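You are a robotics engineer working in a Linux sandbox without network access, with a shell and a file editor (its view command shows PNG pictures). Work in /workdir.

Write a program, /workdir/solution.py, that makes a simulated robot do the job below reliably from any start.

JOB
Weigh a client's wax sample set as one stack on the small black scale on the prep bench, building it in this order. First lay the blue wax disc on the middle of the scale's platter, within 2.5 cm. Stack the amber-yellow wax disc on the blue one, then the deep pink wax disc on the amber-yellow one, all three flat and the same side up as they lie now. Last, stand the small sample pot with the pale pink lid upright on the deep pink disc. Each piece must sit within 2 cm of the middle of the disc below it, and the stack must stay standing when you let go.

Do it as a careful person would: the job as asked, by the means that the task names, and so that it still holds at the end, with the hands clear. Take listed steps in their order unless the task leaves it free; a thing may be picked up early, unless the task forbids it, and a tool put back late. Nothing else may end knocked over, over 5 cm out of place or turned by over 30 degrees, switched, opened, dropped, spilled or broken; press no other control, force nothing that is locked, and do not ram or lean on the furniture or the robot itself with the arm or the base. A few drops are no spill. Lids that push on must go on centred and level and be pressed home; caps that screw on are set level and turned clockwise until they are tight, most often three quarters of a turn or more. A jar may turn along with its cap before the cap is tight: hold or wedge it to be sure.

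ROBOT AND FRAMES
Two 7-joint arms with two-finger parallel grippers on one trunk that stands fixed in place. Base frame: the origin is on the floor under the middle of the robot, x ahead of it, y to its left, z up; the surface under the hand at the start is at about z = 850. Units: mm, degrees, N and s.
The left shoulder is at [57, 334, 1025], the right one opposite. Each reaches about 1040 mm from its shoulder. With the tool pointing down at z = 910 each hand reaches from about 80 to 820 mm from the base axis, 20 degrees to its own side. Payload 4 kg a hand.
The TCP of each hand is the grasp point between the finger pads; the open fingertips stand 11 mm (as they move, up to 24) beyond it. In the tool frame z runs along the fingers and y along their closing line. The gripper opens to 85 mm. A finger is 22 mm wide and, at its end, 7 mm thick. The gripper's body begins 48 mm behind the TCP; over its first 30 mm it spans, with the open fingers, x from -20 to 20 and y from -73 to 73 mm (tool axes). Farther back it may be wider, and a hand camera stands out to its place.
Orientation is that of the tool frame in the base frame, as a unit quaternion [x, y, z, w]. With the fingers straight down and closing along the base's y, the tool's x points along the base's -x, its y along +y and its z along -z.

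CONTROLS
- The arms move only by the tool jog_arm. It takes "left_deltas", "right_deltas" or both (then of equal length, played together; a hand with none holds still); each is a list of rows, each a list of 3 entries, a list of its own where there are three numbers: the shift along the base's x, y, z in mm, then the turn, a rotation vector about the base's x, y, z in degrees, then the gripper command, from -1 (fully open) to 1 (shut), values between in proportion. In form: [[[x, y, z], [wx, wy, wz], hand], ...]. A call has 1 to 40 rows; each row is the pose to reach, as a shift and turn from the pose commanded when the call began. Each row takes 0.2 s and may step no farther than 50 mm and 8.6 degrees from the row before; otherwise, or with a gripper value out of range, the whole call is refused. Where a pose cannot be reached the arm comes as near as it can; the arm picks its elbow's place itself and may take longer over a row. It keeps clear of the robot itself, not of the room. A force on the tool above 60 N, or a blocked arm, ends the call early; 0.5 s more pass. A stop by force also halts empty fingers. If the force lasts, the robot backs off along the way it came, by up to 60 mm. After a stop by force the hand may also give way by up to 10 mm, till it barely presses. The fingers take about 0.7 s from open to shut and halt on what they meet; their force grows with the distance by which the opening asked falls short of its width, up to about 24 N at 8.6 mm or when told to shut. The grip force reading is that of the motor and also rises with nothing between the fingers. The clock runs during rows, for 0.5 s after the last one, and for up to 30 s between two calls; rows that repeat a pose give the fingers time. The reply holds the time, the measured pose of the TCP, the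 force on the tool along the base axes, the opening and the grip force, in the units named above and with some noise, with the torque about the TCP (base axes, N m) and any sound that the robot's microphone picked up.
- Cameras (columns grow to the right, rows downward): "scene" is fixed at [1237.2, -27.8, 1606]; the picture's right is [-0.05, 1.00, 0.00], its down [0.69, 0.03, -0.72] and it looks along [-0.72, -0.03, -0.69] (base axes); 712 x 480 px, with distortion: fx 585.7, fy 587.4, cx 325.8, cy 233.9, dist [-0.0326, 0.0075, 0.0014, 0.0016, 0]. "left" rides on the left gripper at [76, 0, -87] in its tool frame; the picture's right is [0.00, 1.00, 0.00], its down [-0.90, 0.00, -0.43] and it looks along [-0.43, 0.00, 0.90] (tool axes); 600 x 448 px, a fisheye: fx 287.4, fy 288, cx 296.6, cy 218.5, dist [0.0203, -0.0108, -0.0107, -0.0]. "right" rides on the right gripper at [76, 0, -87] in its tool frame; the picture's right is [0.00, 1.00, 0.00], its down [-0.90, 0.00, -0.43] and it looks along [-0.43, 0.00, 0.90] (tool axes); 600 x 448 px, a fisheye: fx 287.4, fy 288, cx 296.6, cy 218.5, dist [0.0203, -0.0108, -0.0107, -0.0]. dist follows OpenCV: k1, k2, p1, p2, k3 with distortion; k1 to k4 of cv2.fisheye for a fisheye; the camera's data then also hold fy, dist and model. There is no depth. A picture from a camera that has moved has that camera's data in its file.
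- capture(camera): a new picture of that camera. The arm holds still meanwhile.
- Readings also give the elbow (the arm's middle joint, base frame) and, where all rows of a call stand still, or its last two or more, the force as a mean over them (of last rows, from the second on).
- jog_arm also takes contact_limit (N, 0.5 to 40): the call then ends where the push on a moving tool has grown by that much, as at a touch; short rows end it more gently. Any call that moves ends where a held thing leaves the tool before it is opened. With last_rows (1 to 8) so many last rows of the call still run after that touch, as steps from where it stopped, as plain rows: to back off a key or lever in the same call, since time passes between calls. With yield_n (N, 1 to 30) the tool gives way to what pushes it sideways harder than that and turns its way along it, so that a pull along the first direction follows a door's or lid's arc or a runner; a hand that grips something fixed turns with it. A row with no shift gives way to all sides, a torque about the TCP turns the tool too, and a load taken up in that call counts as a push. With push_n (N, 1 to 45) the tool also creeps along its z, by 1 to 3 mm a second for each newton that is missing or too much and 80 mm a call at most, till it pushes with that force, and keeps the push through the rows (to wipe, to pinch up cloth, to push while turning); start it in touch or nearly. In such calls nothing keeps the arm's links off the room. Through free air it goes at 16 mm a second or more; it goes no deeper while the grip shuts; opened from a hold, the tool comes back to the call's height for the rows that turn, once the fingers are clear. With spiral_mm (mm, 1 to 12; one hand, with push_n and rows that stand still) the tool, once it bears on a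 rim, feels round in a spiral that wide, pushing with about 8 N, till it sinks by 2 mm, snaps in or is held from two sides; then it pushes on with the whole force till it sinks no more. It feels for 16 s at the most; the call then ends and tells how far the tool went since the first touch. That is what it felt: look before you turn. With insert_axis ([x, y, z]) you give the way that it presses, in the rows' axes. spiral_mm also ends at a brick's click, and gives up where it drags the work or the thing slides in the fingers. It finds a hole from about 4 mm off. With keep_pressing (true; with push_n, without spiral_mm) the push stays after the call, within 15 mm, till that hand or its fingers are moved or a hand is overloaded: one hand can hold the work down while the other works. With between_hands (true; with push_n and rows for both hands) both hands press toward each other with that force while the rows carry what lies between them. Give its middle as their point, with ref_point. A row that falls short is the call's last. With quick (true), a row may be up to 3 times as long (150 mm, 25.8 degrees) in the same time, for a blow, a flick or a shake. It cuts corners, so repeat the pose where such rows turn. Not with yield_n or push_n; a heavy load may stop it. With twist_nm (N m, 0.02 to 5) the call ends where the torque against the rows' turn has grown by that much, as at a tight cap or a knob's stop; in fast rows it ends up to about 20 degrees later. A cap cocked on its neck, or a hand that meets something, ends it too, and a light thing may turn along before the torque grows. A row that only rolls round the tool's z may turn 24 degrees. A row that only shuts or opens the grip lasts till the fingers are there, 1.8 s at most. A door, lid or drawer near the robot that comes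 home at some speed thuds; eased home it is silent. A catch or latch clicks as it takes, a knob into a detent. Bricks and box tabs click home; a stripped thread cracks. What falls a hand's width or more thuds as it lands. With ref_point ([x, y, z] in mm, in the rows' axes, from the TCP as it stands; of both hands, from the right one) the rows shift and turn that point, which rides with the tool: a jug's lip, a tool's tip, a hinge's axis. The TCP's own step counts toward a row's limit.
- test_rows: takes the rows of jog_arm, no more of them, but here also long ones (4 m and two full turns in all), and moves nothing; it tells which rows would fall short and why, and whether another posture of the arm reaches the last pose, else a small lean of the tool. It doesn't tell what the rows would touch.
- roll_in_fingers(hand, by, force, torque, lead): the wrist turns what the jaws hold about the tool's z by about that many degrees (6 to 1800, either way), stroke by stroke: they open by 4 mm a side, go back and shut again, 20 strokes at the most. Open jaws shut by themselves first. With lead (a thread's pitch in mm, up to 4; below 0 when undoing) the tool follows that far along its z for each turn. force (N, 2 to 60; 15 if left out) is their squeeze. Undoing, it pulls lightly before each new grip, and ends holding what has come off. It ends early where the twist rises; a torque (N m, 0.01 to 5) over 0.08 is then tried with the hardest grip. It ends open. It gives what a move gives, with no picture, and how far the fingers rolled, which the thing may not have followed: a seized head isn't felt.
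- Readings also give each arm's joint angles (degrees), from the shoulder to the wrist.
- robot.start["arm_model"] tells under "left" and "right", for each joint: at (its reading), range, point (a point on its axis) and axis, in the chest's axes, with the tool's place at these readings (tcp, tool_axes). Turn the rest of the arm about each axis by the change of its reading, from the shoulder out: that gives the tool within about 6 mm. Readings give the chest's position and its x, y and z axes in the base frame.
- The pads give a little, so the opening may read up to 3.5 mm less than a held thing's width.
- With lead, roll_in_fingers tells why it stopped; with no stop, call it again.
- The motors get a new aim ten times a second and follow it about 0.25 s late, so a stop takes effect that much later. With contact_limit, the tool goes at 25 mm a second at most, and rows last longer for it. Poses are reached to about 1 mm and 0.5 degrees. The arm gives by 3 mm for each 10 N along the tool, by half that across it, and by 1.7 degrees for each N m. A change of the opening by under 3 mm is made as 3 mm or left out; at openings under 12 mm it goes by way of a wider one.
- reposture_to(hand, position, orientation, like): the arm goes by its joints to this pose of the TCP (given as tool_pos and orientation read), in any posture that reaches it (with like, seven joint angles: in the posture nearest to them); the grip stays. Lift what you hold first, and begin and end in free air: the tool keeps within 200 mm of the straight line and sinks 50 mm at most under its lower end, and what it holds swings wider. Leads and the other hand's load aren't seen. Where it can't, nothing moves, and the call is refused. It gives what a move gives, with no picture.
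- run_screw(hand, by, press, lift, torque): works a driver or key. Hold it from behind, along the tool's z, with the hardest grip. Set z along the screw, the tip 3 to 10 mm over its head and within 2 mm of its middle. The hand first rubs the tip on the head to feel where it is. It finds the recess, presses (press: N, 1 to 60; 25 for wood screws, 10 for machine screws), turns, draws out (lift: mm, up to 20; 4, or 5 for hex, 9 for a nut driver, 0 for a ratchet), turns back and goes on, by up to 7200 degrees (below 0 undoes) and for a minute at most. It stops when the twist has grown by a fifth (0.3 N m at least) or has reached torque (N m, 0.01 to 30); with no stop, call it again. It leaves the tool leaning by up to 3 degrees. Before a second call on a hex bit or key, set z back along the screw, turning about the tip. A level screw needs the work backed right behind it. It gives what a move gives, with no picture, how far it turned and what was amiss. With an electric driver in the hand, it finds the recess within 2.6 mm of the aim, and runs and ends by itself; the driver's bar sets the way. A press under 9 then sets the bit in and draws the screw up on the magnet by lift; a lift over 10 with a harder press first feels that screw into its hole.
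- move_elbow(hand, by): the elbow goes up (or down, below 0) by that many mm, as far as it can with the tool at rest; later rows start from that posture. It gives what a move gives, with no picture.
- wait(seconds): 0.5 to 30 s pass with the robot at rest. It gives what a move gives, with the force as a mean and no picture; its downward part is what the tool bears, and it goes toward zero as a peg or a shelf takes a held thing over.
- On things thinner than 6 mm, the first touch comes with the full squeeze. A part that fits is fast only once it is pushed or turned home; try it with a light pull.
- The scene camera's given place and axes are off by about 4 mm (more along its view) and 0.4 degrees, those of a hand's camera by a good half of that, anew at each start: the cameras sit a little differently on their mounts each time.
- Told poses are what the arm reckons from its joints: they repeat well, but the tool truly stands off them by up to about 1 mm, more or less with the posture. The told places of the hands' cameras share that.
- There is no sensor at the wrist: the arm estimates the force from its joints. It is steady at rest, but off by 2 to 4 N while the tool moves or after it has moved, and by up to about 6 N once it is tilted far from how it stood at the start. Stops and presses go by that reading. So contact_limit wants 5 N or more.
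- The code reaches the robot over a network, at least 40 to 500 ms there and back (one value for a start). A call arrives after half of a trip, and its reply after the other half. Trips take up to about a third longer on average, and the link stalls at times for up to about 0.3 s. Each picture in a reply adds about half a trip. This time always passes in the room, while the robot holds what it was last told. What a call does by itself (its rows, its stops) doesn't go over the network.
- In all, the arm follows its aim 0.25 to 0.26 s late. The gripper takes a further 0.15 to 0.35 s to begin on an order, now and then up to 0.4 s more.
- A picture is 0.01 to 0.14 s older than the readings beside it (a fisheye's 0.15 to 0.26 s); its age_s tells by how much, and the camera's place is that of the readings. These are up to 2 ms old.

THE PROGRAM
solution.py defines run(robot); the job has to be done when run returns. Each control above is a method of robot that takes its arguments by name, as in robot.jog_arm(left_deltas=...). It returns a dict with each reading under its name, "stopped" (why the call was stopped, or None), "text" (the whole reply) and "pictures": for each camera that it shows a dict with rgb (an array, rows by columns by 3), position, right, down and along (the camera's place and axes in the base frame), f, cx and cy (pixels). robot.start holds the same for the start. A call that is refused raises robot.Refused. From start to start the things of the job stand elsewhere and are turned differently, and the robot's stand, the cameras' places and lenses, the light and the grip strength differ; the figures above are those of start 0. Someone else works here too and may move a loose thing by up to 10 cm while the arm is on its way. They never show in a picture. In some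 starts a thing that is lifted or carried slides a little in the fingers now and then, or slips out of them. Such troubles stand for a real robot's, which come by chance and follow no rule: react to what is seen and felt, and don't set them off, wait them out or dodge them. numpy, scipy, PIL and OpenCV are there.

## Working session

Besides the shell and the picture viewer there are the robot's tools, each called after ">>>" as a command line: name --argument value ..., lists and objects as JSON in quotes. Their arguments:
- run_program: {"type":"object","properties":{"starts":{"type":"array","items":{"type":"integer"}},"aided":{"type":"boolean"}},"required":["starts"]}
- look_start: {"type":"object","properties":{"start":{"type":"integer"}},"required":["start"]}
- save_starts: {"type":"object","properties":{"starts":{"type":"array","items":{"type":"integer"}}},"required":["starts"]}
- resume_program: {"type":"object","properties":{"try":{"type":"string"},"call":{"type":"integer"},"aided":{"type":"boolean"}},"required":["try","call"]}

Start 0 reads:
time_s: 0.0
left_tool_pos: [467.8, 275.9, 1074.2]
left_orientation: [0.001, 1.0, -0.001, 0.0]
left_ft_force: [0.0, 0.0, 0.0]
left_moment: [0.0, 0.0, 0.0]
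left_opening: 85.2
left_grip_force: 0.1
left_joint angles: [-34.9, 25.5, -65.0, 83.8, 23.0, 85.2, 150.2]
left_elbow: [198.9, 438.1, 1407.1]
right_tool_pos: [434.0, -149.8, 1135.5]
right_orientation: [0.0, 1.0, 0.0, -0.001]
right_ft_force: [0.0, 0.0, 0.0]
right_moment: [0.0, 0.0, 0.0]
right_opening: 85.2
right_grip_force: 0.2
right_joint angles: [4.2, 16.4, -30.5, 73.1, 8.2, 92.7, 146.7]
right_elbow: [176.2, -328.0, 1429.0]
chest position: [-0.1, 0.1, 1025.0]
chest axes: [[1.0, 0.0, 0.0], [0.0, 1.0, 0.0], [0.0, 0.0, 1.0]]
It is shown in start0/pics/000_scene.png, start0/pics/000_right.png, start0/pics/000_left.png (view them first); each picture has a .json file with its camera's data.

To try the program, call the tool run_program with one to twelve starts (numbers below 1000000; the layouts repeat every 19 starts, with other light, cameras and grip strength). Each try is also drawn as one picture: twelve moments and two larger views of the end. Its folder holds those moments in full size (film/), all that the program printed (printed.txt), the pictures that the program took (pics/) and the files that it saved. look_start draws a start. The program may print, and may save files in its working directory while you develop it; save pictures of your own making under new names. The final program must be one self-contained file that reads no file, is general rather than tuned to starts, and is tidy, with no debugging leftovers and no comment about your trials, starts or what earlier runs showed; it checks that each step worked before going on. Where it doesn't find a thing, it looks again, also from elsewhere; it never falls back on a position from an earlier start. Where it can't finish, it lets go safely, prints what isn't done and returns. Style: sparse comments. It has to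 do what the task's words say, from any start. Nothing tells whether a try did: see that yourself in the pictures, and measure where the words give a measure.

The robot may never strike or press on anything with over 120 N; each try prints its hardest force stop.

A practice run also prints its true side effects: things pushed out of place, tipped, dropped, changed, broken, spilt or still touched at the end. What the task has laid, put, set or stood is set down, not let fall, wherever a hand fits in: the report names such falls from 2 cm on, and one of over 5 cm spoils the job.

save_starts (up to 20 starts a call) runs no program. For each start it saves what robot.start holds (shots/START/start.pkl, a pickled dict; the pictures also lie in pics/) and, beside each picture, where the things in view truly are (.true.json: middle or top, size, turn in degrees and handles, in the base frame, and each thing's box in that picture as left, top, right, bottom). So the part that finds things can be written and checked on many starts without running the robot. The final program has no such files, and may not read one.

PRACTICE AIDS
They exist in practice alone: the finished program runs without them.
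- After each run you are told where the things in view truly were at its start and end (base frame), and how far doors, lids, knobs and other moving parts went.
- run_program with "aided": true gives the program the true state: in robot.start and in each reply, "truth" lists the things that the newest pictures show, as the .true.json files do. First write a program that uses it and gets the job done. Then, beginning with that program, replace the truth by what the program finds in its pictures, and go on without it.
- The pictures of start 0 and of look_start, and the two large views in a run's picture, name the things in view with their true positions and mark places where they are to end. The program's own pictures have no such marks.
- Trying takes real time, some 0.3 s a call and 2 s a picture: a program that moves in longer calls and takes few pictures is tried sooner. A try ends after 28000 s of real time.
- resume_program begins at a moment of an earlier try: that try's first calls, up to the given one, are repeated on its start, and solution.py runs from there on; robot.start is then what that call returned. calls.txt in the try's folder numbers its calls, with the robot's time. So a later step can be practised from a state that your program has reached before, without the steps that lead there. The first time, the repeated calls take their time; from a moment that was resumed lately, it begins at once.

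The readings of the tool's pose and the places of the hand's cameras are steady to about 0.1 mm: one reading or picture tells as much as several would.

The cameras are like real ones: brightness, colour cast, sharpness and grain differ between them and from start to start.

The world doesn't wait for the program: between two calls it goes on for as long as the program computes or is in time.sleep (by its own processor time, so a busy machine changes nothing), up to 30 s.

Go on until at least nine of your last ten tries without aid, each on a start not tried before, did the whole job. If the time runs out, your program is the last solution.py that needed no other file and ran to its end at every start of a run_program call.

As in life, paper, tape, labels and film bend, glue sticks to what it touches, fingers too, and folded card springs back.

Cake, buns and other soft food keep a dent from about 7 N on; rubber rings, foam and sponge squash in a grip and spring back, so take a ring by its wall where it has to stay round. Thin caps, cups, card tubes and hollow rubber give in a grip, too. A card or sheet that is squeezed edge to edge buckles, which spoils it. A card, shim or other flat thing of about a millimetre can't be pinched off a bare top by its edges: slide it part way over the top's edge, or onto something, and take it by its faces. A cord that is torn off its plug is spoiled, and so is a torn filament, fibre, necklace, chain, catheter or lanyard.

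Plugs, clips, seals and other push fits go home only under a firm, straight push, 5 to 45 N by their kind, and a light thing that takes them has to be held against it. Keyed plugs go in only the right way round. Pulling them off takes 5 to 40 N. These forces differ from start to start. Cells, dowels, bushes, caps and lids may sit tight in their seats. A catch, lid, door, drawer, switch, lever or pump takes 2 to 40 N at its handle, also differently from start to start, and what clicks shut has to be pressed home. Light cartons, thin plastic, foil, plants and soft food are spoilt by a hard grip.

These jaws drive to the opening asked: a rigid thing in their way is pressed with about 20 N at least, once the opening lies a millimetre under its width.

```bash
cd /workdir; ls -laR . | head -50; cat start0/pics/*.json
```

```text
.:
total 16
drwxr-xr-x  4 agent agent 4096 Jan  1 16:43 .
drwxr-xr-x 22 root  root  4096 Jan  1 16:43 ..
drwxr-xr-x  2 agent agent 4096 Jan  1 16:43 pics
drwxr-xr-x  3 agent agent 4096 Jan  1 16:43 start0

./pics:
total 8
drwxr-xr-x 2 agent agent 4096 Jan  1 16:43 .
drwxr-xr-x 4 agent agent 4096 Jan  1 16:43 ..

./start0:
total 12
drwxr-xr-x 3 agent agent 4096 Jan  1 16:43 .
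drwxr-xr-x 4 agent agent 4096 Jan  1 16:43 ..
drwxr-xr-x 2 agent agent 4096 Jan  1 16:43 pics

./start0/pics:
total 1540
drwxr-xr-x 2 agent agent   4096 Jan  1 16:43 .
drwxr-xr-x 3 agent agent   4096 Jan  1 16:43 ..
-rw-r--r-- 1 agent agent    269 Jan  1  1970 000_left.json
-rw-r--r-- 1 agent agent 457961 Jan  1  1970 000_left.png
-rw-r--r-- 1 agent agent    268 Jan  1  1970 000_right.json
-rw-r--r-- 1 agent agent 492666 Jan  1  1970 000_right.png
-rw-r--r-- 1 agent agent    272 Jan  1  1970 000_scene.json
-rw-r--r-- 1 agent agent 601510 Jan  1  1970 000_scene.png
{"position": [392.2, 275.4, 1162.3], "right": [0.0023, 1.0, -0.002], "down": [0.9023, -0.0012, 0.4309], "along": [0.4309, -0.0028, -0.9023], "f": 287.4, "cx": 296.6, "cy": 218.5, "fy": 288.0, "dist": [0.0203, -0.0108, -0.0107, -0.0], "model": "fisheye", "age_s": 0.193}{"position": [359.1, -149.5, 1222.4], "right": [0.0001, 1.0, -0.0009], "down": [0.903, 0.0003, 0.4297], "along": [0.4297, -0.0008, -0.903], "f": 287.4, "cx": 296.6, "cy": 218.5, "fy": 288.0, "dist": [0.0203, -0.0108, -0.0107, -0.0], "model": "fisheye", "age_s": 0.241}{"position": [1237.2, -27.8, 1606.0], "right": [-0.0452, 0.999, 0.0], "down": [0.6922, 0.0313, -0.721], "along": [-0.7202, -0.0326, -0.693], "f": 585.7, "cx": 325.8, "cy": 233.9, "fy": 587.4, "dist": [-0.0326, 0.0075, 0.0014, 0.0016, 0], "model": "radial", "age_s": 0.109}
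```

View /workdir/start0/pics/000_scene.png

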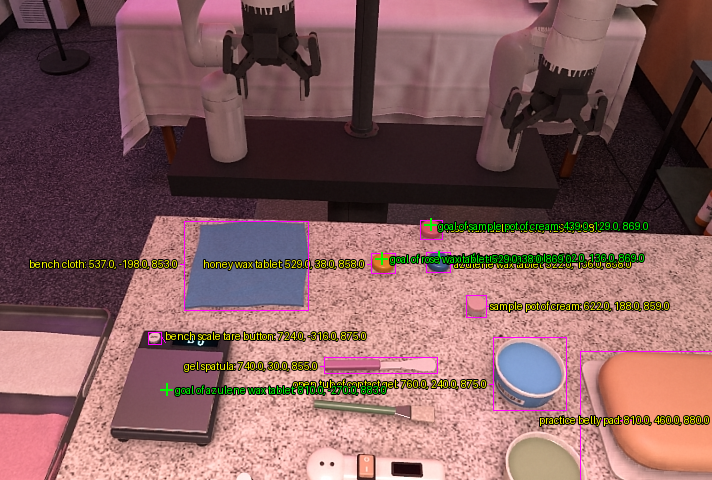

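View /workdir/start0/pics/000_right.png

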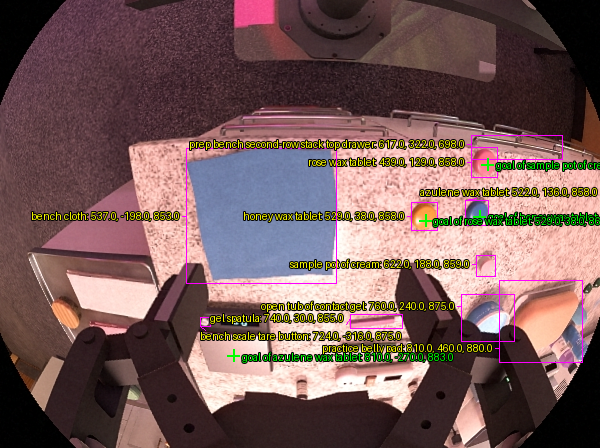

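View /workdir/start0/pics/000_left.png

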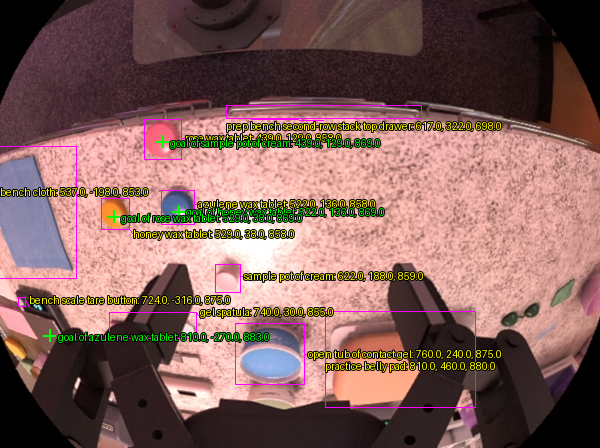

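>>> save_starts --starts '[0,1,2,3,4,5,6,7,8,9,10,11,12,13,14,15,16,17,18]'

```text
shots/0: start.pkl, pics/000_scene.true.json, pics/000_right.true.json, pics/000_left.true.json
shots/1: start.pkl, pics/000_scene.true.json, pics/000_right.true.json, pics/000_left.true.json
shots/2: start.pkl, pics/000_scene.true.json, pics/000_right.true.json, pics/000_left.true.json
shots/3: start.pkl, pics/000_scene.true.json, pics/000_right.true.json, pics/000_left.true.json
shots/4: start.pkl, pics/000_scene.true.json, pics/000_right.true.json, pics/000_left.true.json
shots/5: start.pkl, pics/000_scene.true.json, pics/000_right.true.json, pics/000_left.true.json
shots/6: start.pkl, pics/000_scene.true.json, pics/000_right.true.json, pics/000_left.true.json
shots/7: start.pkl, pics/000_scene.true.json, pics/000_right.true.json, pics/000_left.true.json
shots/8: start.pkl, pics/000_scene.true.json, pics/000_right.true.json, pics/000_left.true.json
shots/9: start.pkl, pics/000_scene.true.json, pics/000_right.true.json, pics/000_left.true.json
shots/10: start.pkl, pics/000_scene.true.json, pics/000_right.true.json, pics/000_left.true.json
shots/11: start.pkl, pics/000_scene.true.json, pics/000_right.true.json, pics/000_left.true.json
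shots/12: start.pkl, pics/000_scene.true.json, pics/000_right.true.json, pics/000_left.true.json
shots/13: start.pkl, pics/000_scene.true.json, pics/000_right.true.json, pics/000_left.true.json
shots/14: start.pkl, pics/000_scene.true.json, pics/000_right.true.json, pics/000_left.true.json
shots/15: start.pkl, pics/000_scene.true.json, pics/000_right.true.json, pics/000_left.true.json
shots/16: start.pkl, pics/000_scene.true.json, pics/000_right.true.json, pics/000_left.true.json
shots/17: start.pkl, pics/000_scene.true.json, pics/000_right.true.json, pics/000_left.true.json
shots/18: start.pkl, pics/000_scene.true.json, pics/000_right.true.json, pics/000_left.true.json
```

```bash
cd /workdir; ls shots/0 shots/0/pics; cat shots/0/pics/000_scene.true.json; echo; python3 -c "
import pickle
d=pickle.load(open('shots/0/start.pkl','rb'))
for k,v in d.items():
    if k=='pictures':
        for c,p in v.items(): print(c,{a:(b if a!='rgb' else b.shape) for a,b in p.items()})
    else: print(k,v)
"; nproc; free -g; python3 -c "import cv2,scipy,numpy;print(cv2.__version__,scipy.__version__,numpy.__version__)"; pip list 2>/dev/null
```

```text
shots/0:
pics
start.pkl

shots/0/pics:
000_left.json
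000_left.png
000_left.true.json
000_right.json
000_right.png
000_right.true.json
000_scene.json
000_scene.png
000_scene.true.json
{"time_s": 0.0, "things": [{"name": "azulene wax tablet", "centre": [522.0, 136.0, 858.0], "size": [41.0, 41.0, 16.0], "yaw": -109.0, "tilt": 0, "foot_top_z": [850.0, 866.0], "box": [426, 252, 450, 272]}, {"name": "bench scale pan", "top": [810.0, -270.0, 883.0], "size": [124.0, 120.0], "yaw": -90.0}, {"name": "honey wax tablet", "centre": [529.0, 38.0, 858.0], "size": [41.0, 41.0, 16.0], "yaw": -104.0, "tilt": 0, "foot_top_z": [850.0, 866.0], "box": [371, 253, 395, 273]}, {"name": "rose wax tablet", "centre": [439.0, 129.0, 858.0], "size": [41.0, 41.0, 16.0], "yaw": -6.0, "tilt": 0, "foot_top_z": [850.0, 866.0], "box": [420, 220, 442, 239]}, {"name": "sample pot of cream", "centre": [622.0, 188.0, 859.0], "size": [31.0, 31.0, 19.0], "yaw": -109.0, "tilt": 0, "foot_top_z": [850.0, 869.0], "box": [466, 295, 486, 317]}, {"name": "bench cloth", "centre": [537.0, -198.0, 853.0], "corners": [[434.0, -108.0, 853.0], [449.0, -305.0, 853.0], [647.0, -291.0, 853.0], [632.0, -94.0, 854.0]], "top_z": 855.0, "own_corners": [[647.0, -291.0, 853.0], [632.0, -94.0, 854.0], [434.0, -108.0, 853.0], [449.0, -305.0, 853.0]], "lies_open": 1.0, "box": [184, 221, 308, 310]}, {"name": "open tub of contact gel", "centre": [760.0, 240.0, 875.0], "size": [96.0, 94.0, 50.0], "yaw": -90.0, "tilt": 0, "foot_top_z": [850.0, 900.0], "box": [493, 337, 566, 410]}, {"name": "prep bench second-row stack top drawer", "centre": [617.0, 322.0, 698.0], "handles": [[418.0, 322.0, 743.0]], "moves": "slides", "axis": [-1.0, 0.0, 0.0], "now": -0.0, "shut_open": [0.0, 343.0]}, {"name": "bench scale tare button", "centre": [724.0, -316.0, 875.0], "handles": [[724.0, -316.0, 878.0]], "moves":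 "slides", "axis": [0.0, 0.0, -1.0], "now": -0.0, "shut_open": [0.0, 3.0], "box": [148, 332, 161, 344]}, {"name": "practice belly pad", "centre": [810.0, 460.0, 880.0], "size": [256.0, 186.0, 60.0], "yaw": -90.0, "tilt": 0, "foot_top_z": [850.0, 910.0], "box": [580, 351, 716, 488]}, {"name": "gel spatula", "centre": [740.0, 30.0, 855.0], "size": [170.0, 27.0, 11.0], "yaw": 94.0, "tilt": 0, "foot_top_z": [850.0, 861.0], "box": [324, 357, 437, 373]}]}
stopped None
text time_s: 0.0
left_tool_pos: [467.8, 275.9, 1074.2]
left_orientation: [0.001, 1.0, -0.001, 0.0]
left_ft_force: [0.0, 0.0, 0.0]
left_moment: [0.0, 0.0, 0.0]
left_opening: 85.2
left_grip_force: 0.1
left_joint angles: [-34.9, 25.5, -65.0, 83.8, 23.0, 85.2, 150.2]
left_elbow: [198.9, 438.1, 1407.1]
right_tool_pos: [434.0, -149.8, 1135.5]
right_orientation: [0.0, 1.0, 0.0, -0.001]
right_ft_force: [0.0, 0.0, 0.0]
right_moment: [0.0, 0.0, 0.0]
right_opening: 85.2
right_grip_force: 0.2
right_joint angles: [4.2, 16.4, -30.5, 73.1, 8.2, 92.7, 146.7]
right_elbow: [176.2, -328.0, 1429.0]
chest position: [-0.1, 0.1, 1025.0]
chest axes: [[1.0, 0.0, 0.0], [0.0, 1.0, 0.0], [0.0, 0.0, 1.0]]
time_s 0.0
left_tool_pos [467.8, 275.9, 1074.2]
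left_orientation [0.001, 1.0, -0.001, 0.0]
left_ft_force [0.0, 0.0, 0.0]
left_moment [0.0, 0.0, 0.0]
left_opening 85.2
left_grip_force 0.1
left_joint angles [-34.9, 25.5, -65.0, 83.8, 23.0, 85.2, 150.2]
left_elbow [198.9, 438.1, 1407.1]
right_tool_pos [434.0, -149.8, 1135.5]
right_orientation [0.0, 1.0, 0.0, -0.001]
right_ft_force [0.0, 0.0, 0.0]
right_moment [0.0, 0.0, 0.0]
right_opening 85.2
right_grip_force 0.2
right_joint angles [4.2, 16.4, -30.5, 73.1, 8.2, 92.7, 146.7]
right_elbow [176.2, -328.0, 1429.0]
chest position [-0.1, 0.1, 1025.0]
chest axes [[1.0, 0.0, 0.0], [0.0, 1.0, 0.0], [0.0, 0.0, 1.0]]
scene {'position': array([1237.2,  -27.8, 1606. ]), 'right': array([-0.0452,  0.999 ,  0.    ]), 'down': array([ 0.6922,  0.0313, -0.721 ]), 'along': array([-0.7202, -0.0326, -0.693 ]), 'f': 585.7, 'cx': 325.8, 'cy': 233.9, 'fy': 587.4, 'dist': array([-0.0326,  0.0075,  0.0014,  0.0016,  0.    ]), 'model': 'radial', 'age_s': 0.109, 'rgb': (480, 712, 3)}
right {'position': array([ 359.1, -149.5, 1222.4]), 'right': array([ 1.e-04,  1.e+00, -9.e-04]), 'down': array([9.030e-01, 3.000e-04, 4.297e-01]), 'along': array([ 4.297e-01, -8.000e-04, -9.030e-01]), 'f': 287.4, 'cx': 296.6, 'cy': 218.5, 'fy': 288.0, 'dist': array([ 0.0203, -0.0108, -0.0107, -0.    ]), 'model': 'fisheye', 'age_s': 0.241, 'rgb': (448, 600, 3)}
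left {'position': array([ 392.2,  275.4, 1162.3]), 'right': array([ 0.0023,  1.    , -0.002 ]), 'down': array([ 0.9023, -0.0012,  0.4309]), 'along': array([ 0.4309, -0.0028, -0.9023]), 'f': 287.4, 'cx': 296.6, 'cy': 218.5, 'fy': 288.0, 'dist': array([ 0.0203, -0.0108, -0.0107, -0.    ]), 'model': 'fisheye', 'age_s': 0.193, 'rgb': (448, 600, 3)}
arm_model {'left': {'at': [-34.86, 25.48, -65.03, 83.78, 22.96, 85.2, 150.24], 'range': [[-175.0, 175.0], [-126.0, 126.0], [-175.0, 175.0], [2.0, 145.0], [-175.0, 175.0], [-117.0, 117.0], [-175.0, 175.0]], 'point': [[60.0, 330.0, -128.4], [56.9, 334.4, 0.0], [127.5, 391.4, 189.9], [199.1, 437.9, 382.3], [376.5, 329.3, 367.6], [467.9, 276.6, 358.8], [467.8, 276.1, 191.3]], 'axis': [[0.0, 0.0, -1.0], [-0.5716, 0.8205, 0.0], [0.353, 0.2459, 0.9027], [0.4302, 0.8142, -0.39], [0.8642, -0.4963, -0.0828], [0.4979, 0.8672, -0.0014], [0.0001, -0.0016, -1.0]], 'slides': [False, False, False, False, False, False, False], 'tcp': [467.9, 275.9, 49.3], 'tool_axes': [[-1.0, 0.0017, -0.0001], [0.0017, 1.0, -0.0016], [0.0001, -0.0016, -1.0]]}, 'right': {'at': [4.19, 16.37, -30.53, 73.11, 8.22, 92.73, 146.71], 'range': [[-175.0, 175.0], [-126.0, 126.0], [-175.0, 175.0], [2.0, 145.0], [-175.0, 175.0], [-117.0, 117.0], [-175.0, 175.0]], 'point': [[60.0, -330.0, -128.4], [60.4, -335.4, 0.0], [120.0, -337.4, 201.9], [175.6, -327.8, 404.6], [346.1, -208.2, 415.2], [434.4, -149.9, 420.1], [434.1, -149.9, 252.7]], 'axis': [[0.0, 0.0, 1.0], [-0.0731, 0.9973, 0.0], [-0.281, -0.0206, -0.9595], [-0.5491, 0.8234, 0.1431], [-0.8348, -0.5486, -0.0465], [-0.5492, 0.8357, 0.0004], [0.0012, 0.0004, 1.0]], 'slides': [False, False, False, False, False, False, False], 'tcp': [434.0, -149.9, 110.6], 'tool_axes': [[-1.0, -0.0005, 0.0012], [-0.0005, 1.0, -0.0004], [-0.0012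, -0.0004, -1.0]]}}
2
               total        used        free      shared  buff/cache   available
Mem:               3           0           3           0           0           3
Swap:              0           0           0
4.12.0 1.16.1 2.3.5
```

View /workdir/shots/0/pics/000_scene.png

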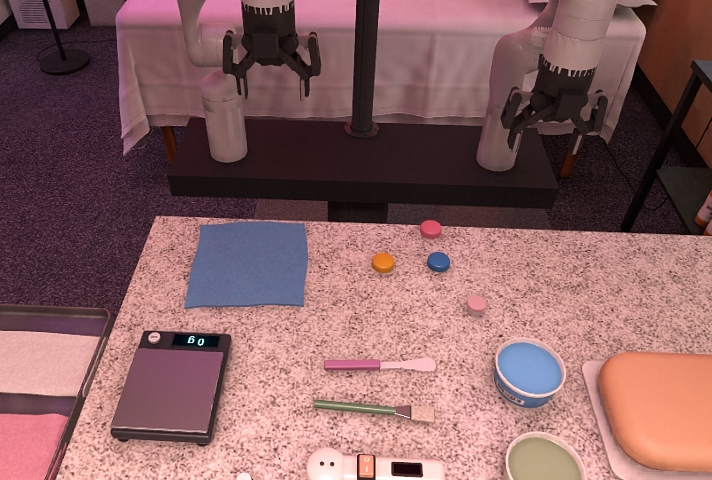

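```bash
cd /workdir; mkdir -p dev; cat > dev/summ.py <<'E'
import pickle,json,numpy as np,cv2,sys
ims=[]
S=[int(a) for a in sys.argv[1:]] or range(19)
for s in S:
    d=pickle.load(open(f'shots/{s}/start.pkl','rb'))
    T={}
    for c in ['scene','left','right']:
        for t in json.load(open(f'shots/{s}/pics/000_{c}.true.json'))['things']: T.setdefault(t['name'],t)
    def g(n):
        t=T.get(n)
        if not t: return None
        return [int(v) for v in t.get('centre',t.get('top'))]
    print(s,'pan',g('bench scale pan'),T.get('bench scale pan',{}).get('yaw'),'B',g('azulene wax tablet'),'Y',g('honey wax tablet'),'R',g('rose wax tablet'),'P',g('sample pot of cream'),'cloth',g('bench cloth'))
    print('    L',d['left_tool_pos'],'R',d['right_tool_pos'],'cam',d['pictures']['scene']['position'],d['pictures']['scene']['f'],d['pictures']['scene']['rgb'].shape,[T[n]['size'] for n in ['azulene wax tablet','honey wax tablet','rose wax tablet','sample pot of cream','bench scale pan'] if n in T])
    ims.append(cv2.resize(d['pictures']['scene']['rgb'][:,:,::-1],(712,480)))
for k in range(0,len(ims),6):
    a=ims[k:k+6]
    while len(a)<6:a.append(np.zeros_like(ims[0]))
    cv2.imwrite(f'dev/m{k//6}.png',np.vstack([np.hstack(a[0:2]),np.hstack(a[2:4]),np.hstack(a[4:6])]))
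E
python3 dev/summ.py
```

```text
0 pan [810, -270, 883] -90.0 B [522, 136, 858] Y [529, 38, 858] R [439, 129, 858] P [622, 188, 859] cloth [537, -198, 853]
    L [467.8, 275.9, 1074.2] R [434.0, -149.8, 1135.5] cam [1237.2  -27.8 1606. ] 585.7 (480, 712, 3) [[41.0, 41.0, 16.0], [41.0, 41.0, 16.0], [41.0, 41.0, 16.0], [31.0, 31.0, 19.0], [124.0, 120.0]]
1 pan [810, -220, 883] -90.0 B [728, -58, 858] Y [556, 159, 858] R [437, 228, 858] P [571, 32, 859] cloth [537, -148, 853]
    L [430.6, 162.0, 1064.9] R [437.8, -140.6, 1132.5] cam [1086.7 -398.9 1602.9] 455.3 (480, 712, 3) [[41.0, 41.0, 16.0], [41.0, 41.0, 16.0], [41.0, 41.0, 16.0], [31.0, 31.0, 19.0], [124.0, 120.0]]
2 pan [810, -170, 883] -90.0 B [471, 64, 858] Y [640, 317, 858] R [485, 372, 858] P [606, 246, 859] cloth [537, -98, 853]
    L [422.3, 342.2, 1129.3] R [452.9, -80.3, 1090.9] cam [ 828.3 -446.8 1706.2] 442.7 (480, 712, 3) [[41.0, 41.0, 16.0], [41.0, 41.0, 16.0], [41.0, 41.0, 16.0], [31.0, 31.0, 19.0], [124.0, 120.0]]
3 pan [810, -220, 883] -90.0 B [521, 75, 858] Y [619, 242, 858] R [459, 137, 858] P [607, 73, 859] cloth [537, -148, 853]
    L [385.6, 250.2, 1151.3] R [447.6, -104.0, 1063.0] cam [1410.9   93.6 1901.6] 670.8 (480, 712, 3) [[41.0, 41.0, 16.0], [41.0, 41.0, 16.0], [41.0, 41.0, 16.0], [31.0, 31.0, 19.0], [124.0, 120.0]]
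4 pan [810, -220, 883] -90.0 B [615, 83, 858] Y [454, 241, 858] R [585, 305, 858] P [686, 128, 859] cloth [537, -148, 853]
    L [450.3, 304.3, 1114.2] R [452.6, -82.0, 1027.3] cam [1182.   221.7 1638.9] 670.8 (480, 712, 3) [[41.0, 41.0, 16.0], [41.0, 41.0, 16.0], [41.0, 41.0, 16.0], [31.0, 31.0, 19.0], [124.0, 120.0]]
5 pan [810, -220, 883] -90.0 B [666, 62, 858] Y [492, 12, 858] R [610, 338, 858] P [648, 144, 859] cloth [537, -148, 853]
    L [456.2, 294.6, 1071.7] R [368.9, -73.4, 1148.9] cam [ 830.2 -699.6 1478.7] 518.0 (480, 712, 3) [[41.0, 41.0, 16.0], [41.0, 41.0, 16.0], [41.0, 41.0, 16.0], [31.0, 31.0, 19.0], [124.0, 120.0]]
6 pan [810, -270, 883] -90.0 B [666, 191, 858] Y [458, 49, 858] R [649, 26, 858] P [547, 89, 859] cloth [537, -198, 853]
    L [305.6, 577.3, 1088.7] R [441.2, -129.6, 1057.9] cam [ 927.7  747.1 1727.8] 584.3 (480, 712, 3) [[41.0, 41.0, 16.0], [41.0, 41.0, 16.0], [41.0, 41.0, 16.0], [31.0, 31.0, 19.0], [124.0, 120.0]]
7 pan [810, -170, 883] -90.0 B [493, 108, 858] Y [629, 380, 858] R [444, 290, 858] P [662, 46, 859] cloth [537, -98, 853]
    L [387.6, 248.1, 1110.8] R [455.3, -64.2, 1106.6] cam [ 971.9 -238.3 1765.3] 435.9 (480, 712, 3) [[41.0, 41.0, 16.0], [41.0, 41.0, 16.0], [41.0, 41.0, 16.0], [31.0, 31.0, 19.0], [124.0, 120.0]]
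8 pan [810, -170, 883] -90.0 B [610, 310, 858] Y [589, 384, 858] R [496, 179, 858] P [502, 106, 859] cloth [537, -98, 853]
    L [424.9, 338.1, 1123.5] R [375.6, -12.2, 1086.8] cam [ 796.1 -525.7 1644. ] 482.6 (480, 712, 3) [[41.0, 41.0, 16.0], [41.0, 41.0, 16.0], [41.0, 41.0, 16.0], [31.0, 31.0, 19.0], [124.0, 120.0]]
9 pan [810, -270, 883] -90.0 B [740, -109, 858] Y [531, 67, 858] R [565, 171, 858] P [669, -133, 859] cloth [537, -198, 853]
    L [436.0, 146.6, 1113.9] R [472.5, -268.9, 1068.6] cam [ 885.2 -562.2 1650.9] 465.8 (480, 712, 3) [[41.0, 41.0, 16.0], [41.0, 41.0, 16.0], [41.0, 41.0, 16.0], [31.0, 31.0, 19.0], [124.0, 120.0]]
10 pan [810, -270, 883] -90.0 B [613, 37, 858] Y [633, 212, 858] R [602, 354, 858] P [453, 88, 859] cloth [537, -198, 853]
    L [482.3, 250.5, 1075.6] R [430.8, -162.5, 1131.8] cam [1283.5   52.6 1603.9] 632.6 (480, 712, 3) [[41.0, 41.0, 16.0], [41.0, 41.0, 16.0], [41.0, 41.0, 16.0], [31.0, 31.0, 19.0], [124.0, 120.0]]
11 pan [810, -220, 883] -90.0 B [547, 235, 858] Y [674, -23, 858] R [514, 139, 858] P [641, 208, 859] cloth [537, -148, 853]
    L [419.8, 187.4, 1123.1] R [438.1, -140.4, 1128.8] cam [1316.6   25.8 1465.4] 670.8 (480, 712, 3) [[41.0, 41.0, 16.0], [41.0, 41.0, 16.0], [41.0, 41.0, 16.0], [31.0, 31.0, 19.0], [124.0, 120.0]]
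12 pan [860, -170, 883] -90.0 B [718, 315, 858] Y [598, 242, 858] R [518, 251, 858] P [785, 253, 859] cloth [587, -98, 853]
    L [431.1, 331.4, 1067.5] R [451.3, -88.1, 1066.5] cam [1116.4 -511.5 1480.5] 511.7 (480, 712, 3) [[41.0, 41.0, 16.0], [41.0, 41.0, 16.0], [41.0, 41.0, 16.0], [31.0, 31.0, 19.0], [124.0, 120.0]]
13 pan [810, -220, 883] -90.0 B [589, 55, 858] Y [552, 340, 858] R [663, 45, 858] P [509, 154, 859] cloth [537, -148, 853]
    L [379.0, 260.7, 1153.5] R [448.3, -103.2, 1111.9] cam [ 998.7 -309.1 1733.5] 441.2 (480, 712, 3) [[41.0, 41.0, 16.0], [41.0, 41.0, 16.0], [41.0, 41.0, 16.0], [31.0, 31.0, 19.0], [124.0, 120.0]]
14 pan [810, -170, 883] -90.0 B [474, 112, 858] Y [571, 331, 858] R [503, 332, 858] P [744, -60, 859] cloth [537, -98, 853]
    L [502.5, 374.7, 1069.3] R [452.3, -85.2, 1053.6] cam [1046.7  322.4 1730.8] 670.8 (480, 712, 3) [[41.0, 41.0, 16.0], [41.0, 41.0, 16.0], [41.0, 41.0, 16.0], [31.0, 31.0, 19.0], [124.0, 120.0]]
15 pan [810, -170, 883] -90.0 B [713, 254, 858] Y [453, 47, 858] R [534, 236, 858] P [679, -10, 859] cloth [537, -98, 853]
    L [408.4, 211.0, 1149.7] R [440.2, -133.7, 1111.3] cam [1238.7   69.2 1552.9] 593.1 (480, 712, 3) [[41.0, 41.0, 16.0], [41.0, 41.0, 16.0], [41.0, 41.0, 16.0], [31.0, 31.0, 19.0], [124.0, 120.0]]
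16 pan [810, -170, 883] -90.0 B [521, 143, 858] Y [658, 227, 858] R [608, 410, 858] P [853, -36, 859] cloth [537, -98, 853]
    L [397.3, 231.2, 1128.9] R [444.7, -116.9, 1091.9] cam [ 973.9 -578.9 1472.5] 506.6 (480, 712, 3) [[41.0, 41.0, 16.0], [41.0, 41.0, 16.0], [41.0, 41.0, 16.0], [31.0, 31.0, 19.0], [124.0, 120.0]]
17 pan [810, -220, 883] -90.0 B [565, 127, 858] Y [659, 106, 858] R [490, 325, 858] P [832, -50, 859] cloth [537, -148, 853]
    L [424.6, 175.9, 1091.1] R [426.8, -171.2, 1132.0] cam [ 899.6 -591.8 1581.3] 476.9 (480, 712, 3) [[41.0, 41.0, 16.0], [41.0, 41.0, 16.0], [41.0, 41.0, 16.0], [31.0, 31.0, 19.0], [124.0, 120.0]]
18 pan [860, -220, 883] -90.0 B [518, 204, 858] Y [703, 10, 858] R [513, 458, 858] P [688, 233, 859] cloth [587, -148, 853]
    L [482.4, 402.3, 1054.5] R [449.4, -97.1, 1059.0] cam [1052.6 -297.2 1767. ] 418.4 (480, 712, 3) [[41.0, 41.0, 16.0], [41.0, 41.0, 16.0], [41.0, 41.0, 16.0], [31.0, 31.0, 19.0], [124.0, 120.0]]
```

View /workdir/dev/m0.png

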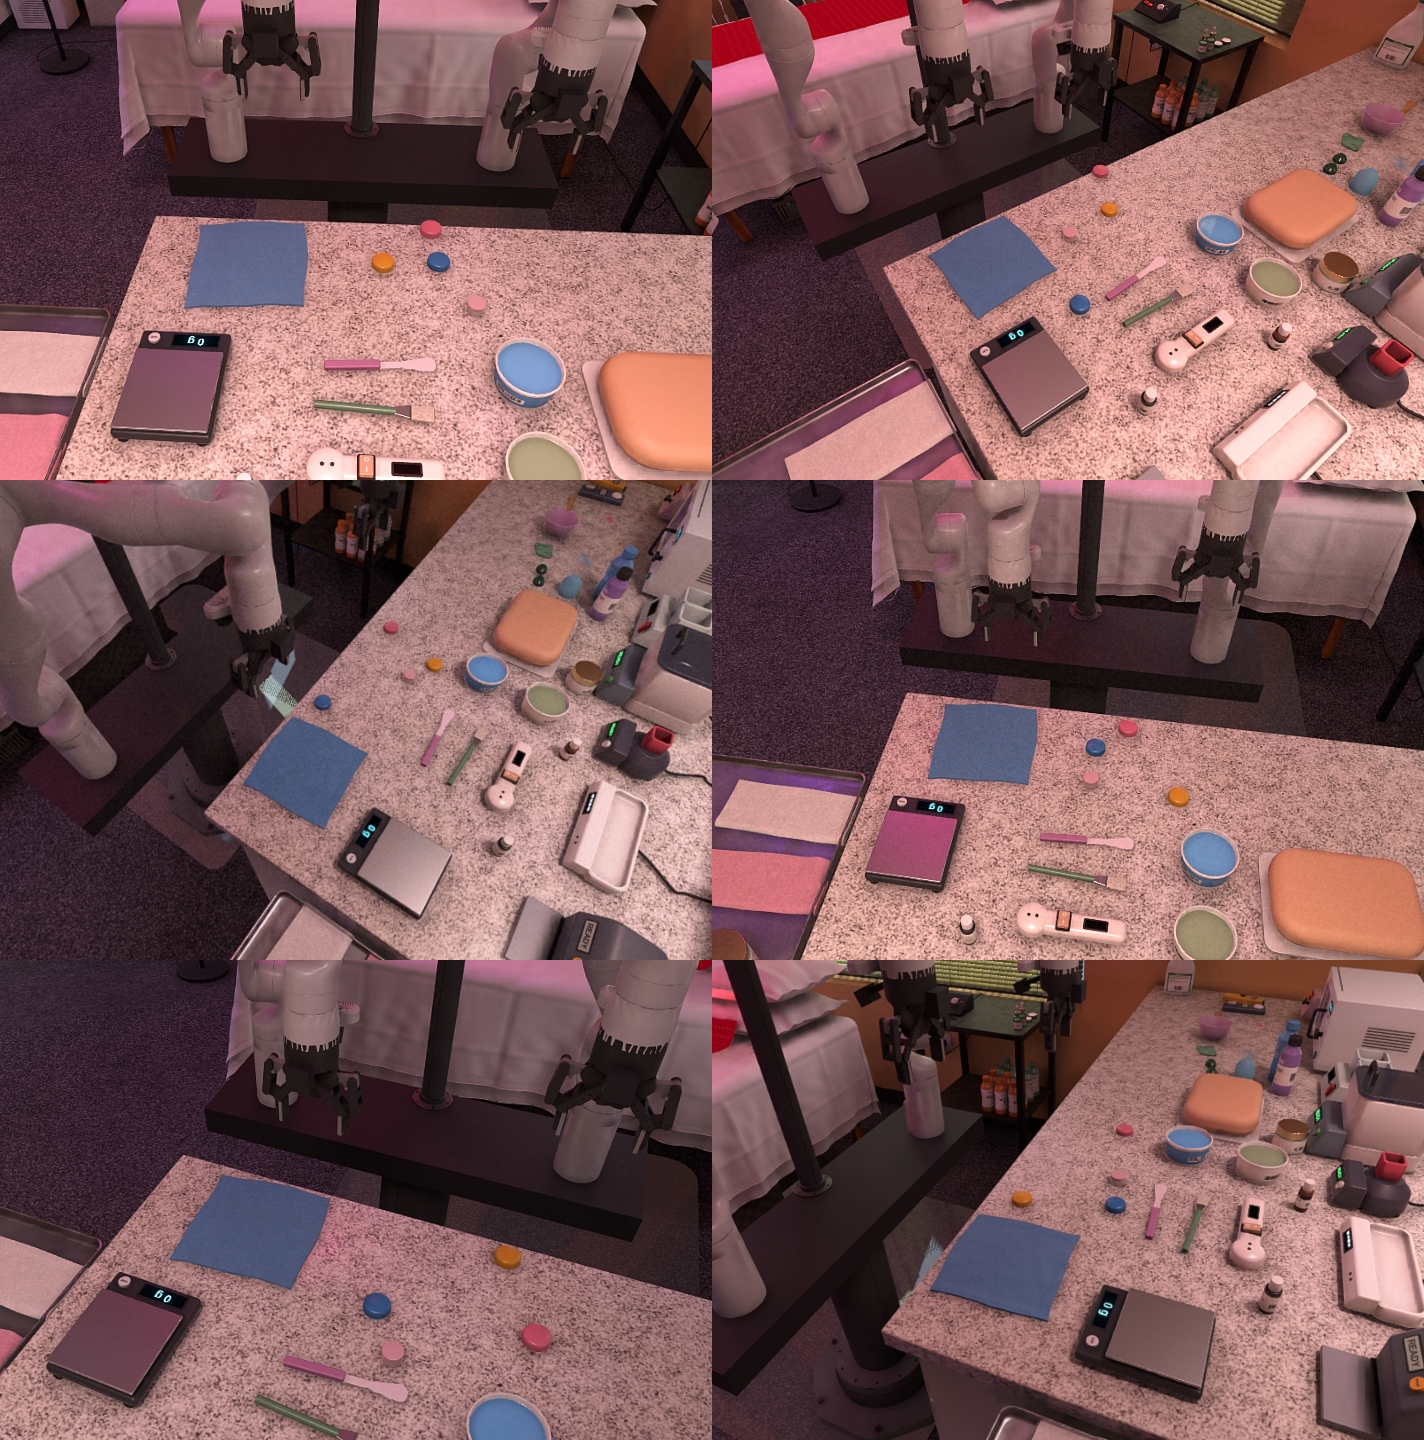

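View /workdir/dev/m1.png

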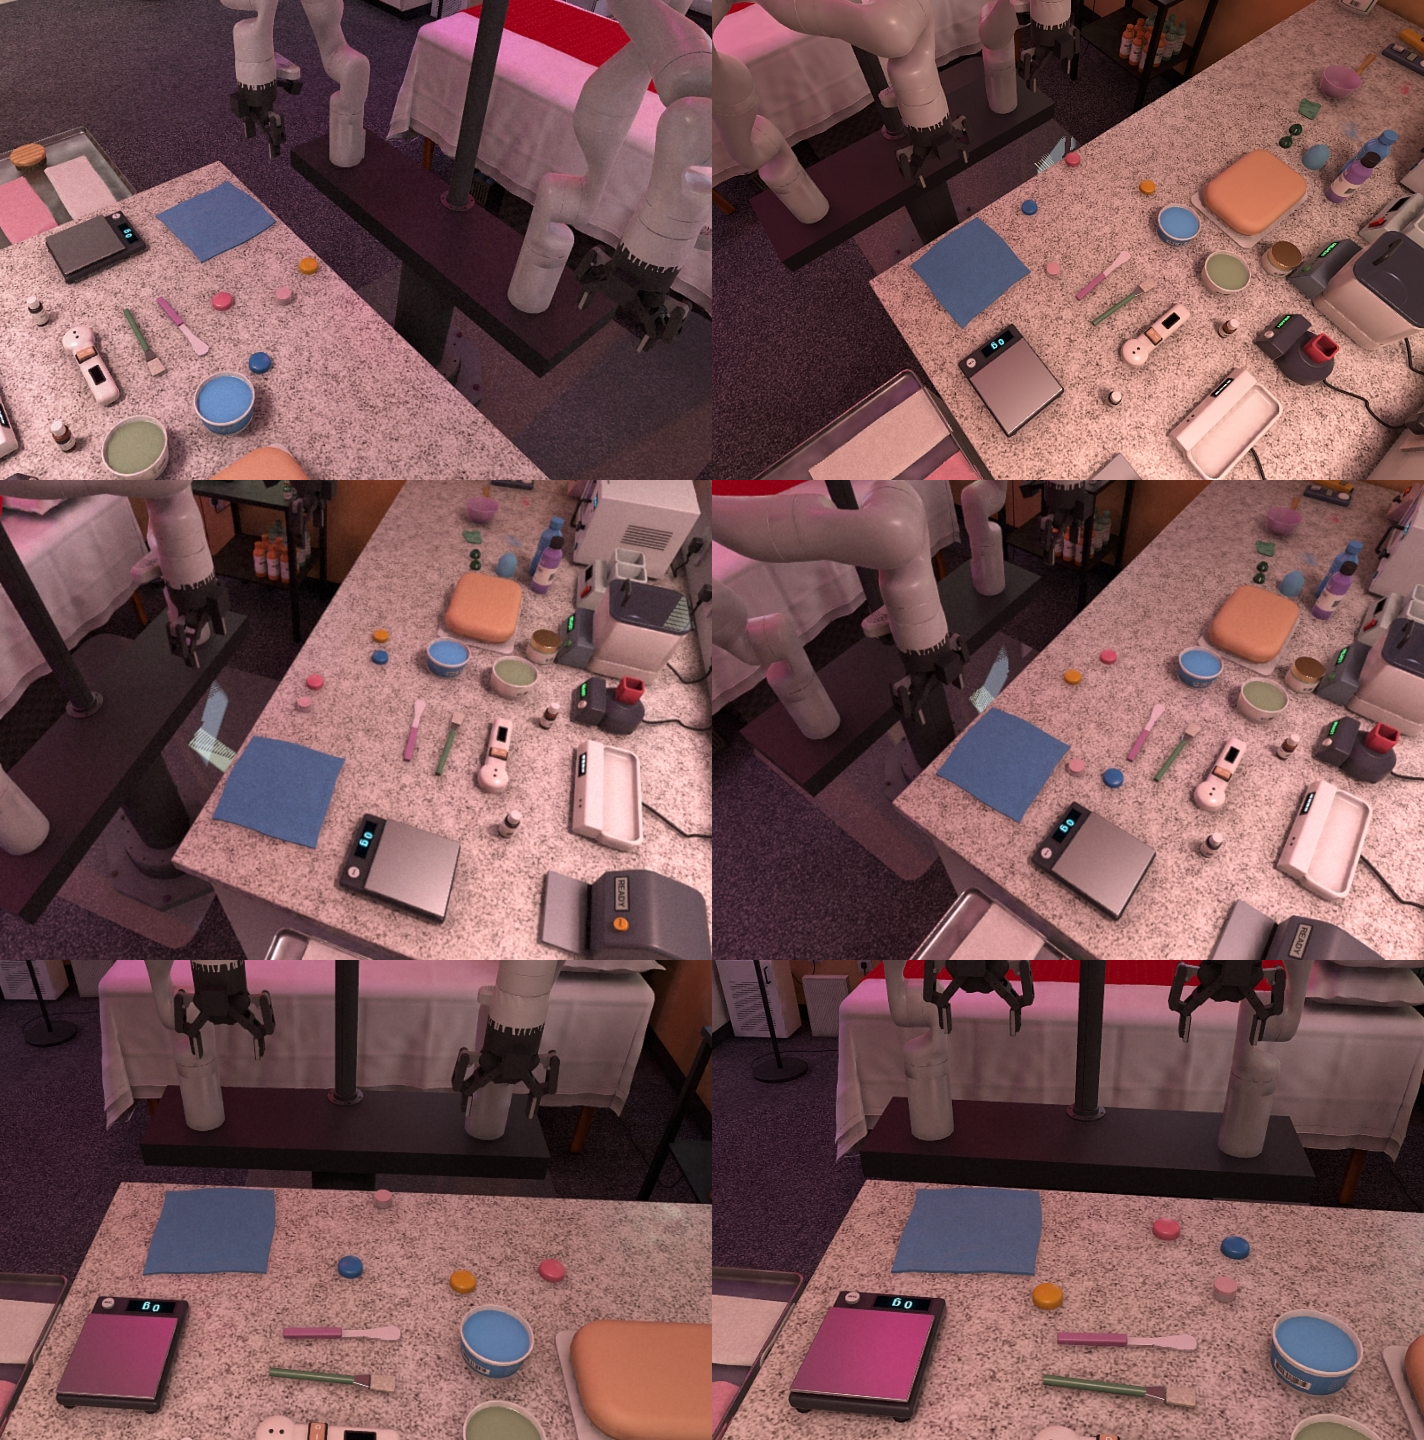

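View /workdir/dev/m2.png

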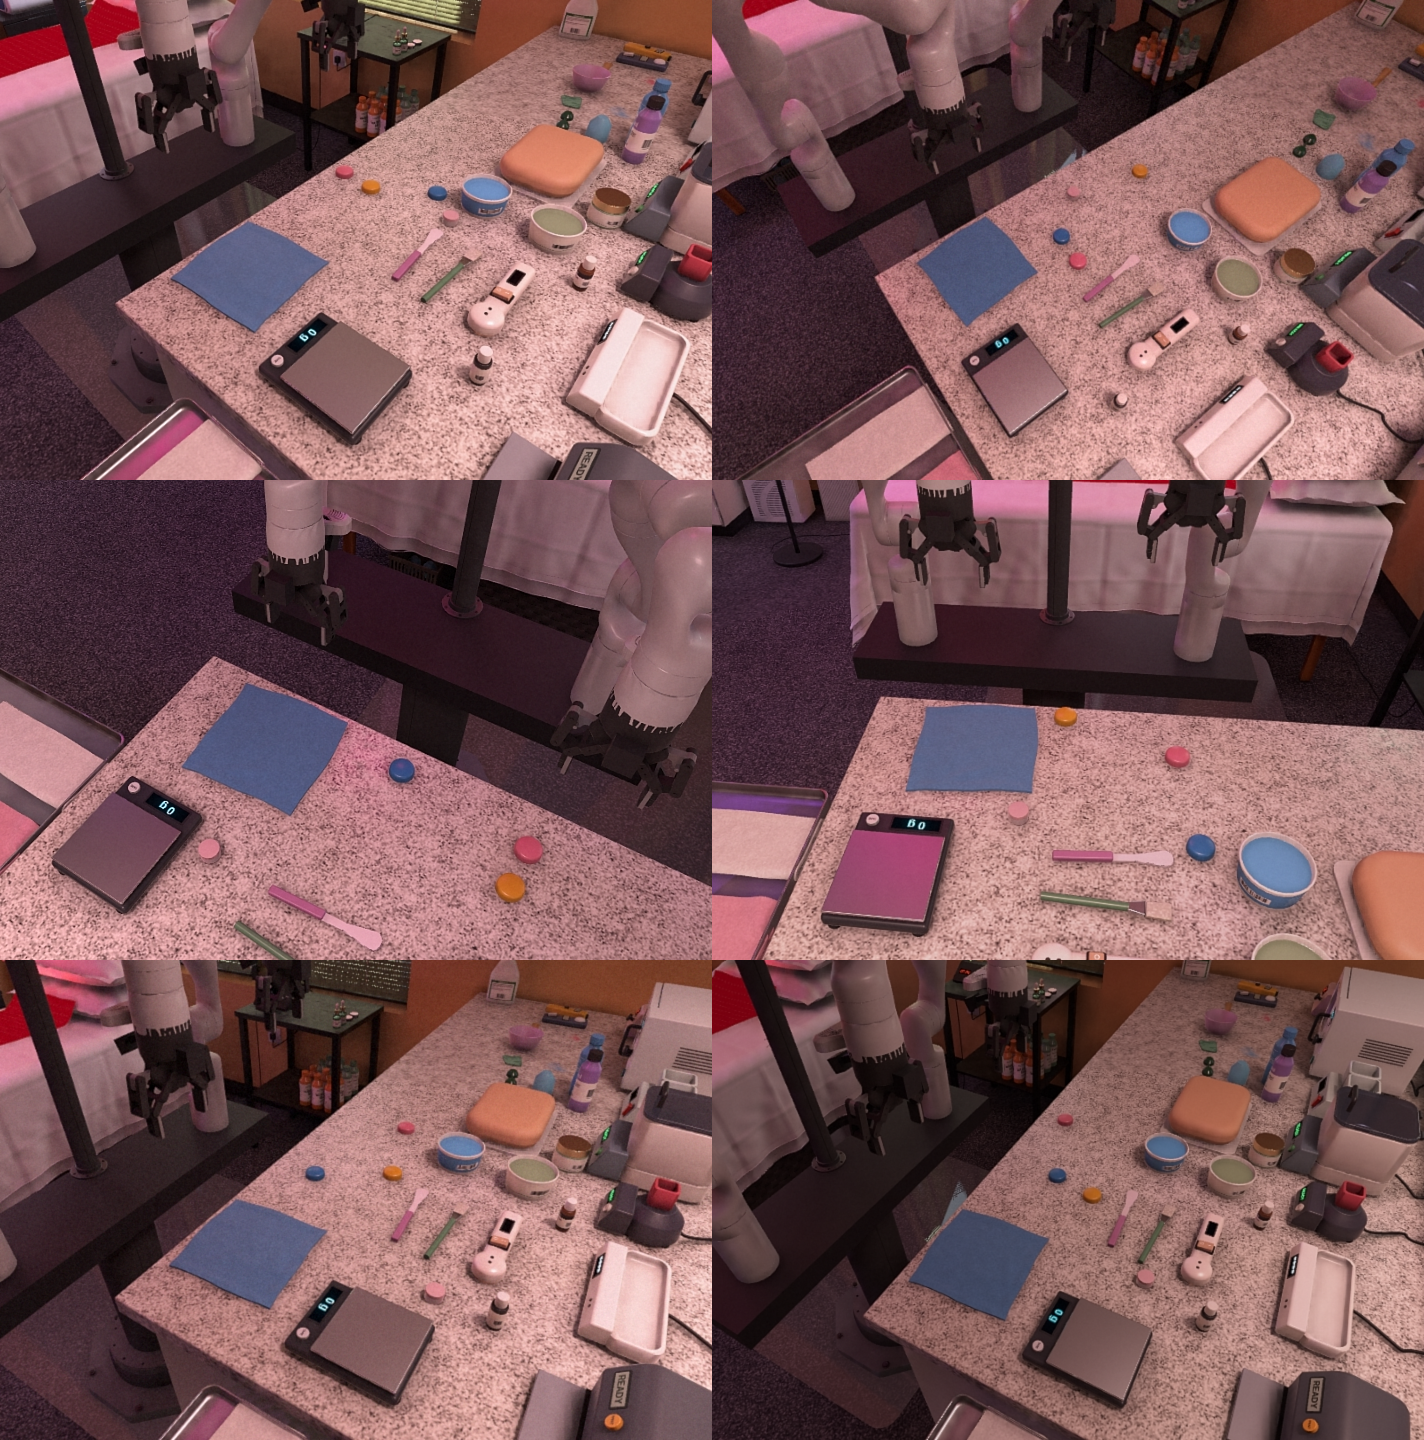

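```bash
cd /workdir; python3 - <<'E'
import json,cv2,numpy as np
T={}
for s in [1,2,7,16]:
  for c in ['scene','left','right']:
    for t in json.load(open(f'shots/{s}/pics/000_{c}.true.json'))['things']:
        if s in(7,): T.setdefault(t['name'],t)
for n,t in T.items(): print(n,t.get('centre',t.get('top')),t.get('size'))
a=[cv2.imread(f'shots/{s}/pics/000_{c}.png') for s in (12,18) for c in ('left','right')]
cv2.imwrite('dev/h.png',np.vstack([np.hstack(a[:2]),np.hstack(a[2:])]))
E
```

```text
azulene wax tablet [493.0, 108.0, 858.0] [41.0, 41.0, 16.0]
bench scale pan [810.0, -170.0, 883.0] [124.0, 120.0]
honey wax tablet [629.0, 380.0, 858.0] [41.0, 41.0, 16.0]
rose wax tablet [444.0, 290.0, 858.0] [41.0, 41.0, 16.0]
sample pot of cream [662.0, 46.0, 859.0] [31.0, 31.0, 19.0]
bench cloth [537.0, -98.0, 853.0] None
bench scale tare button [724.0, -216.0, 875.0] None
gel spatula [740.0, 130.0, 855.0] [170.0, 27.0, 11.0]
bench scale [793.0, -170.0, 861.0] [140.0, 176.0, 22.0]
bench scale platter [812.0, -170.0, 881.0] None
prep bench end stack top drawer [617.0, -39.0, 698.0] None
```

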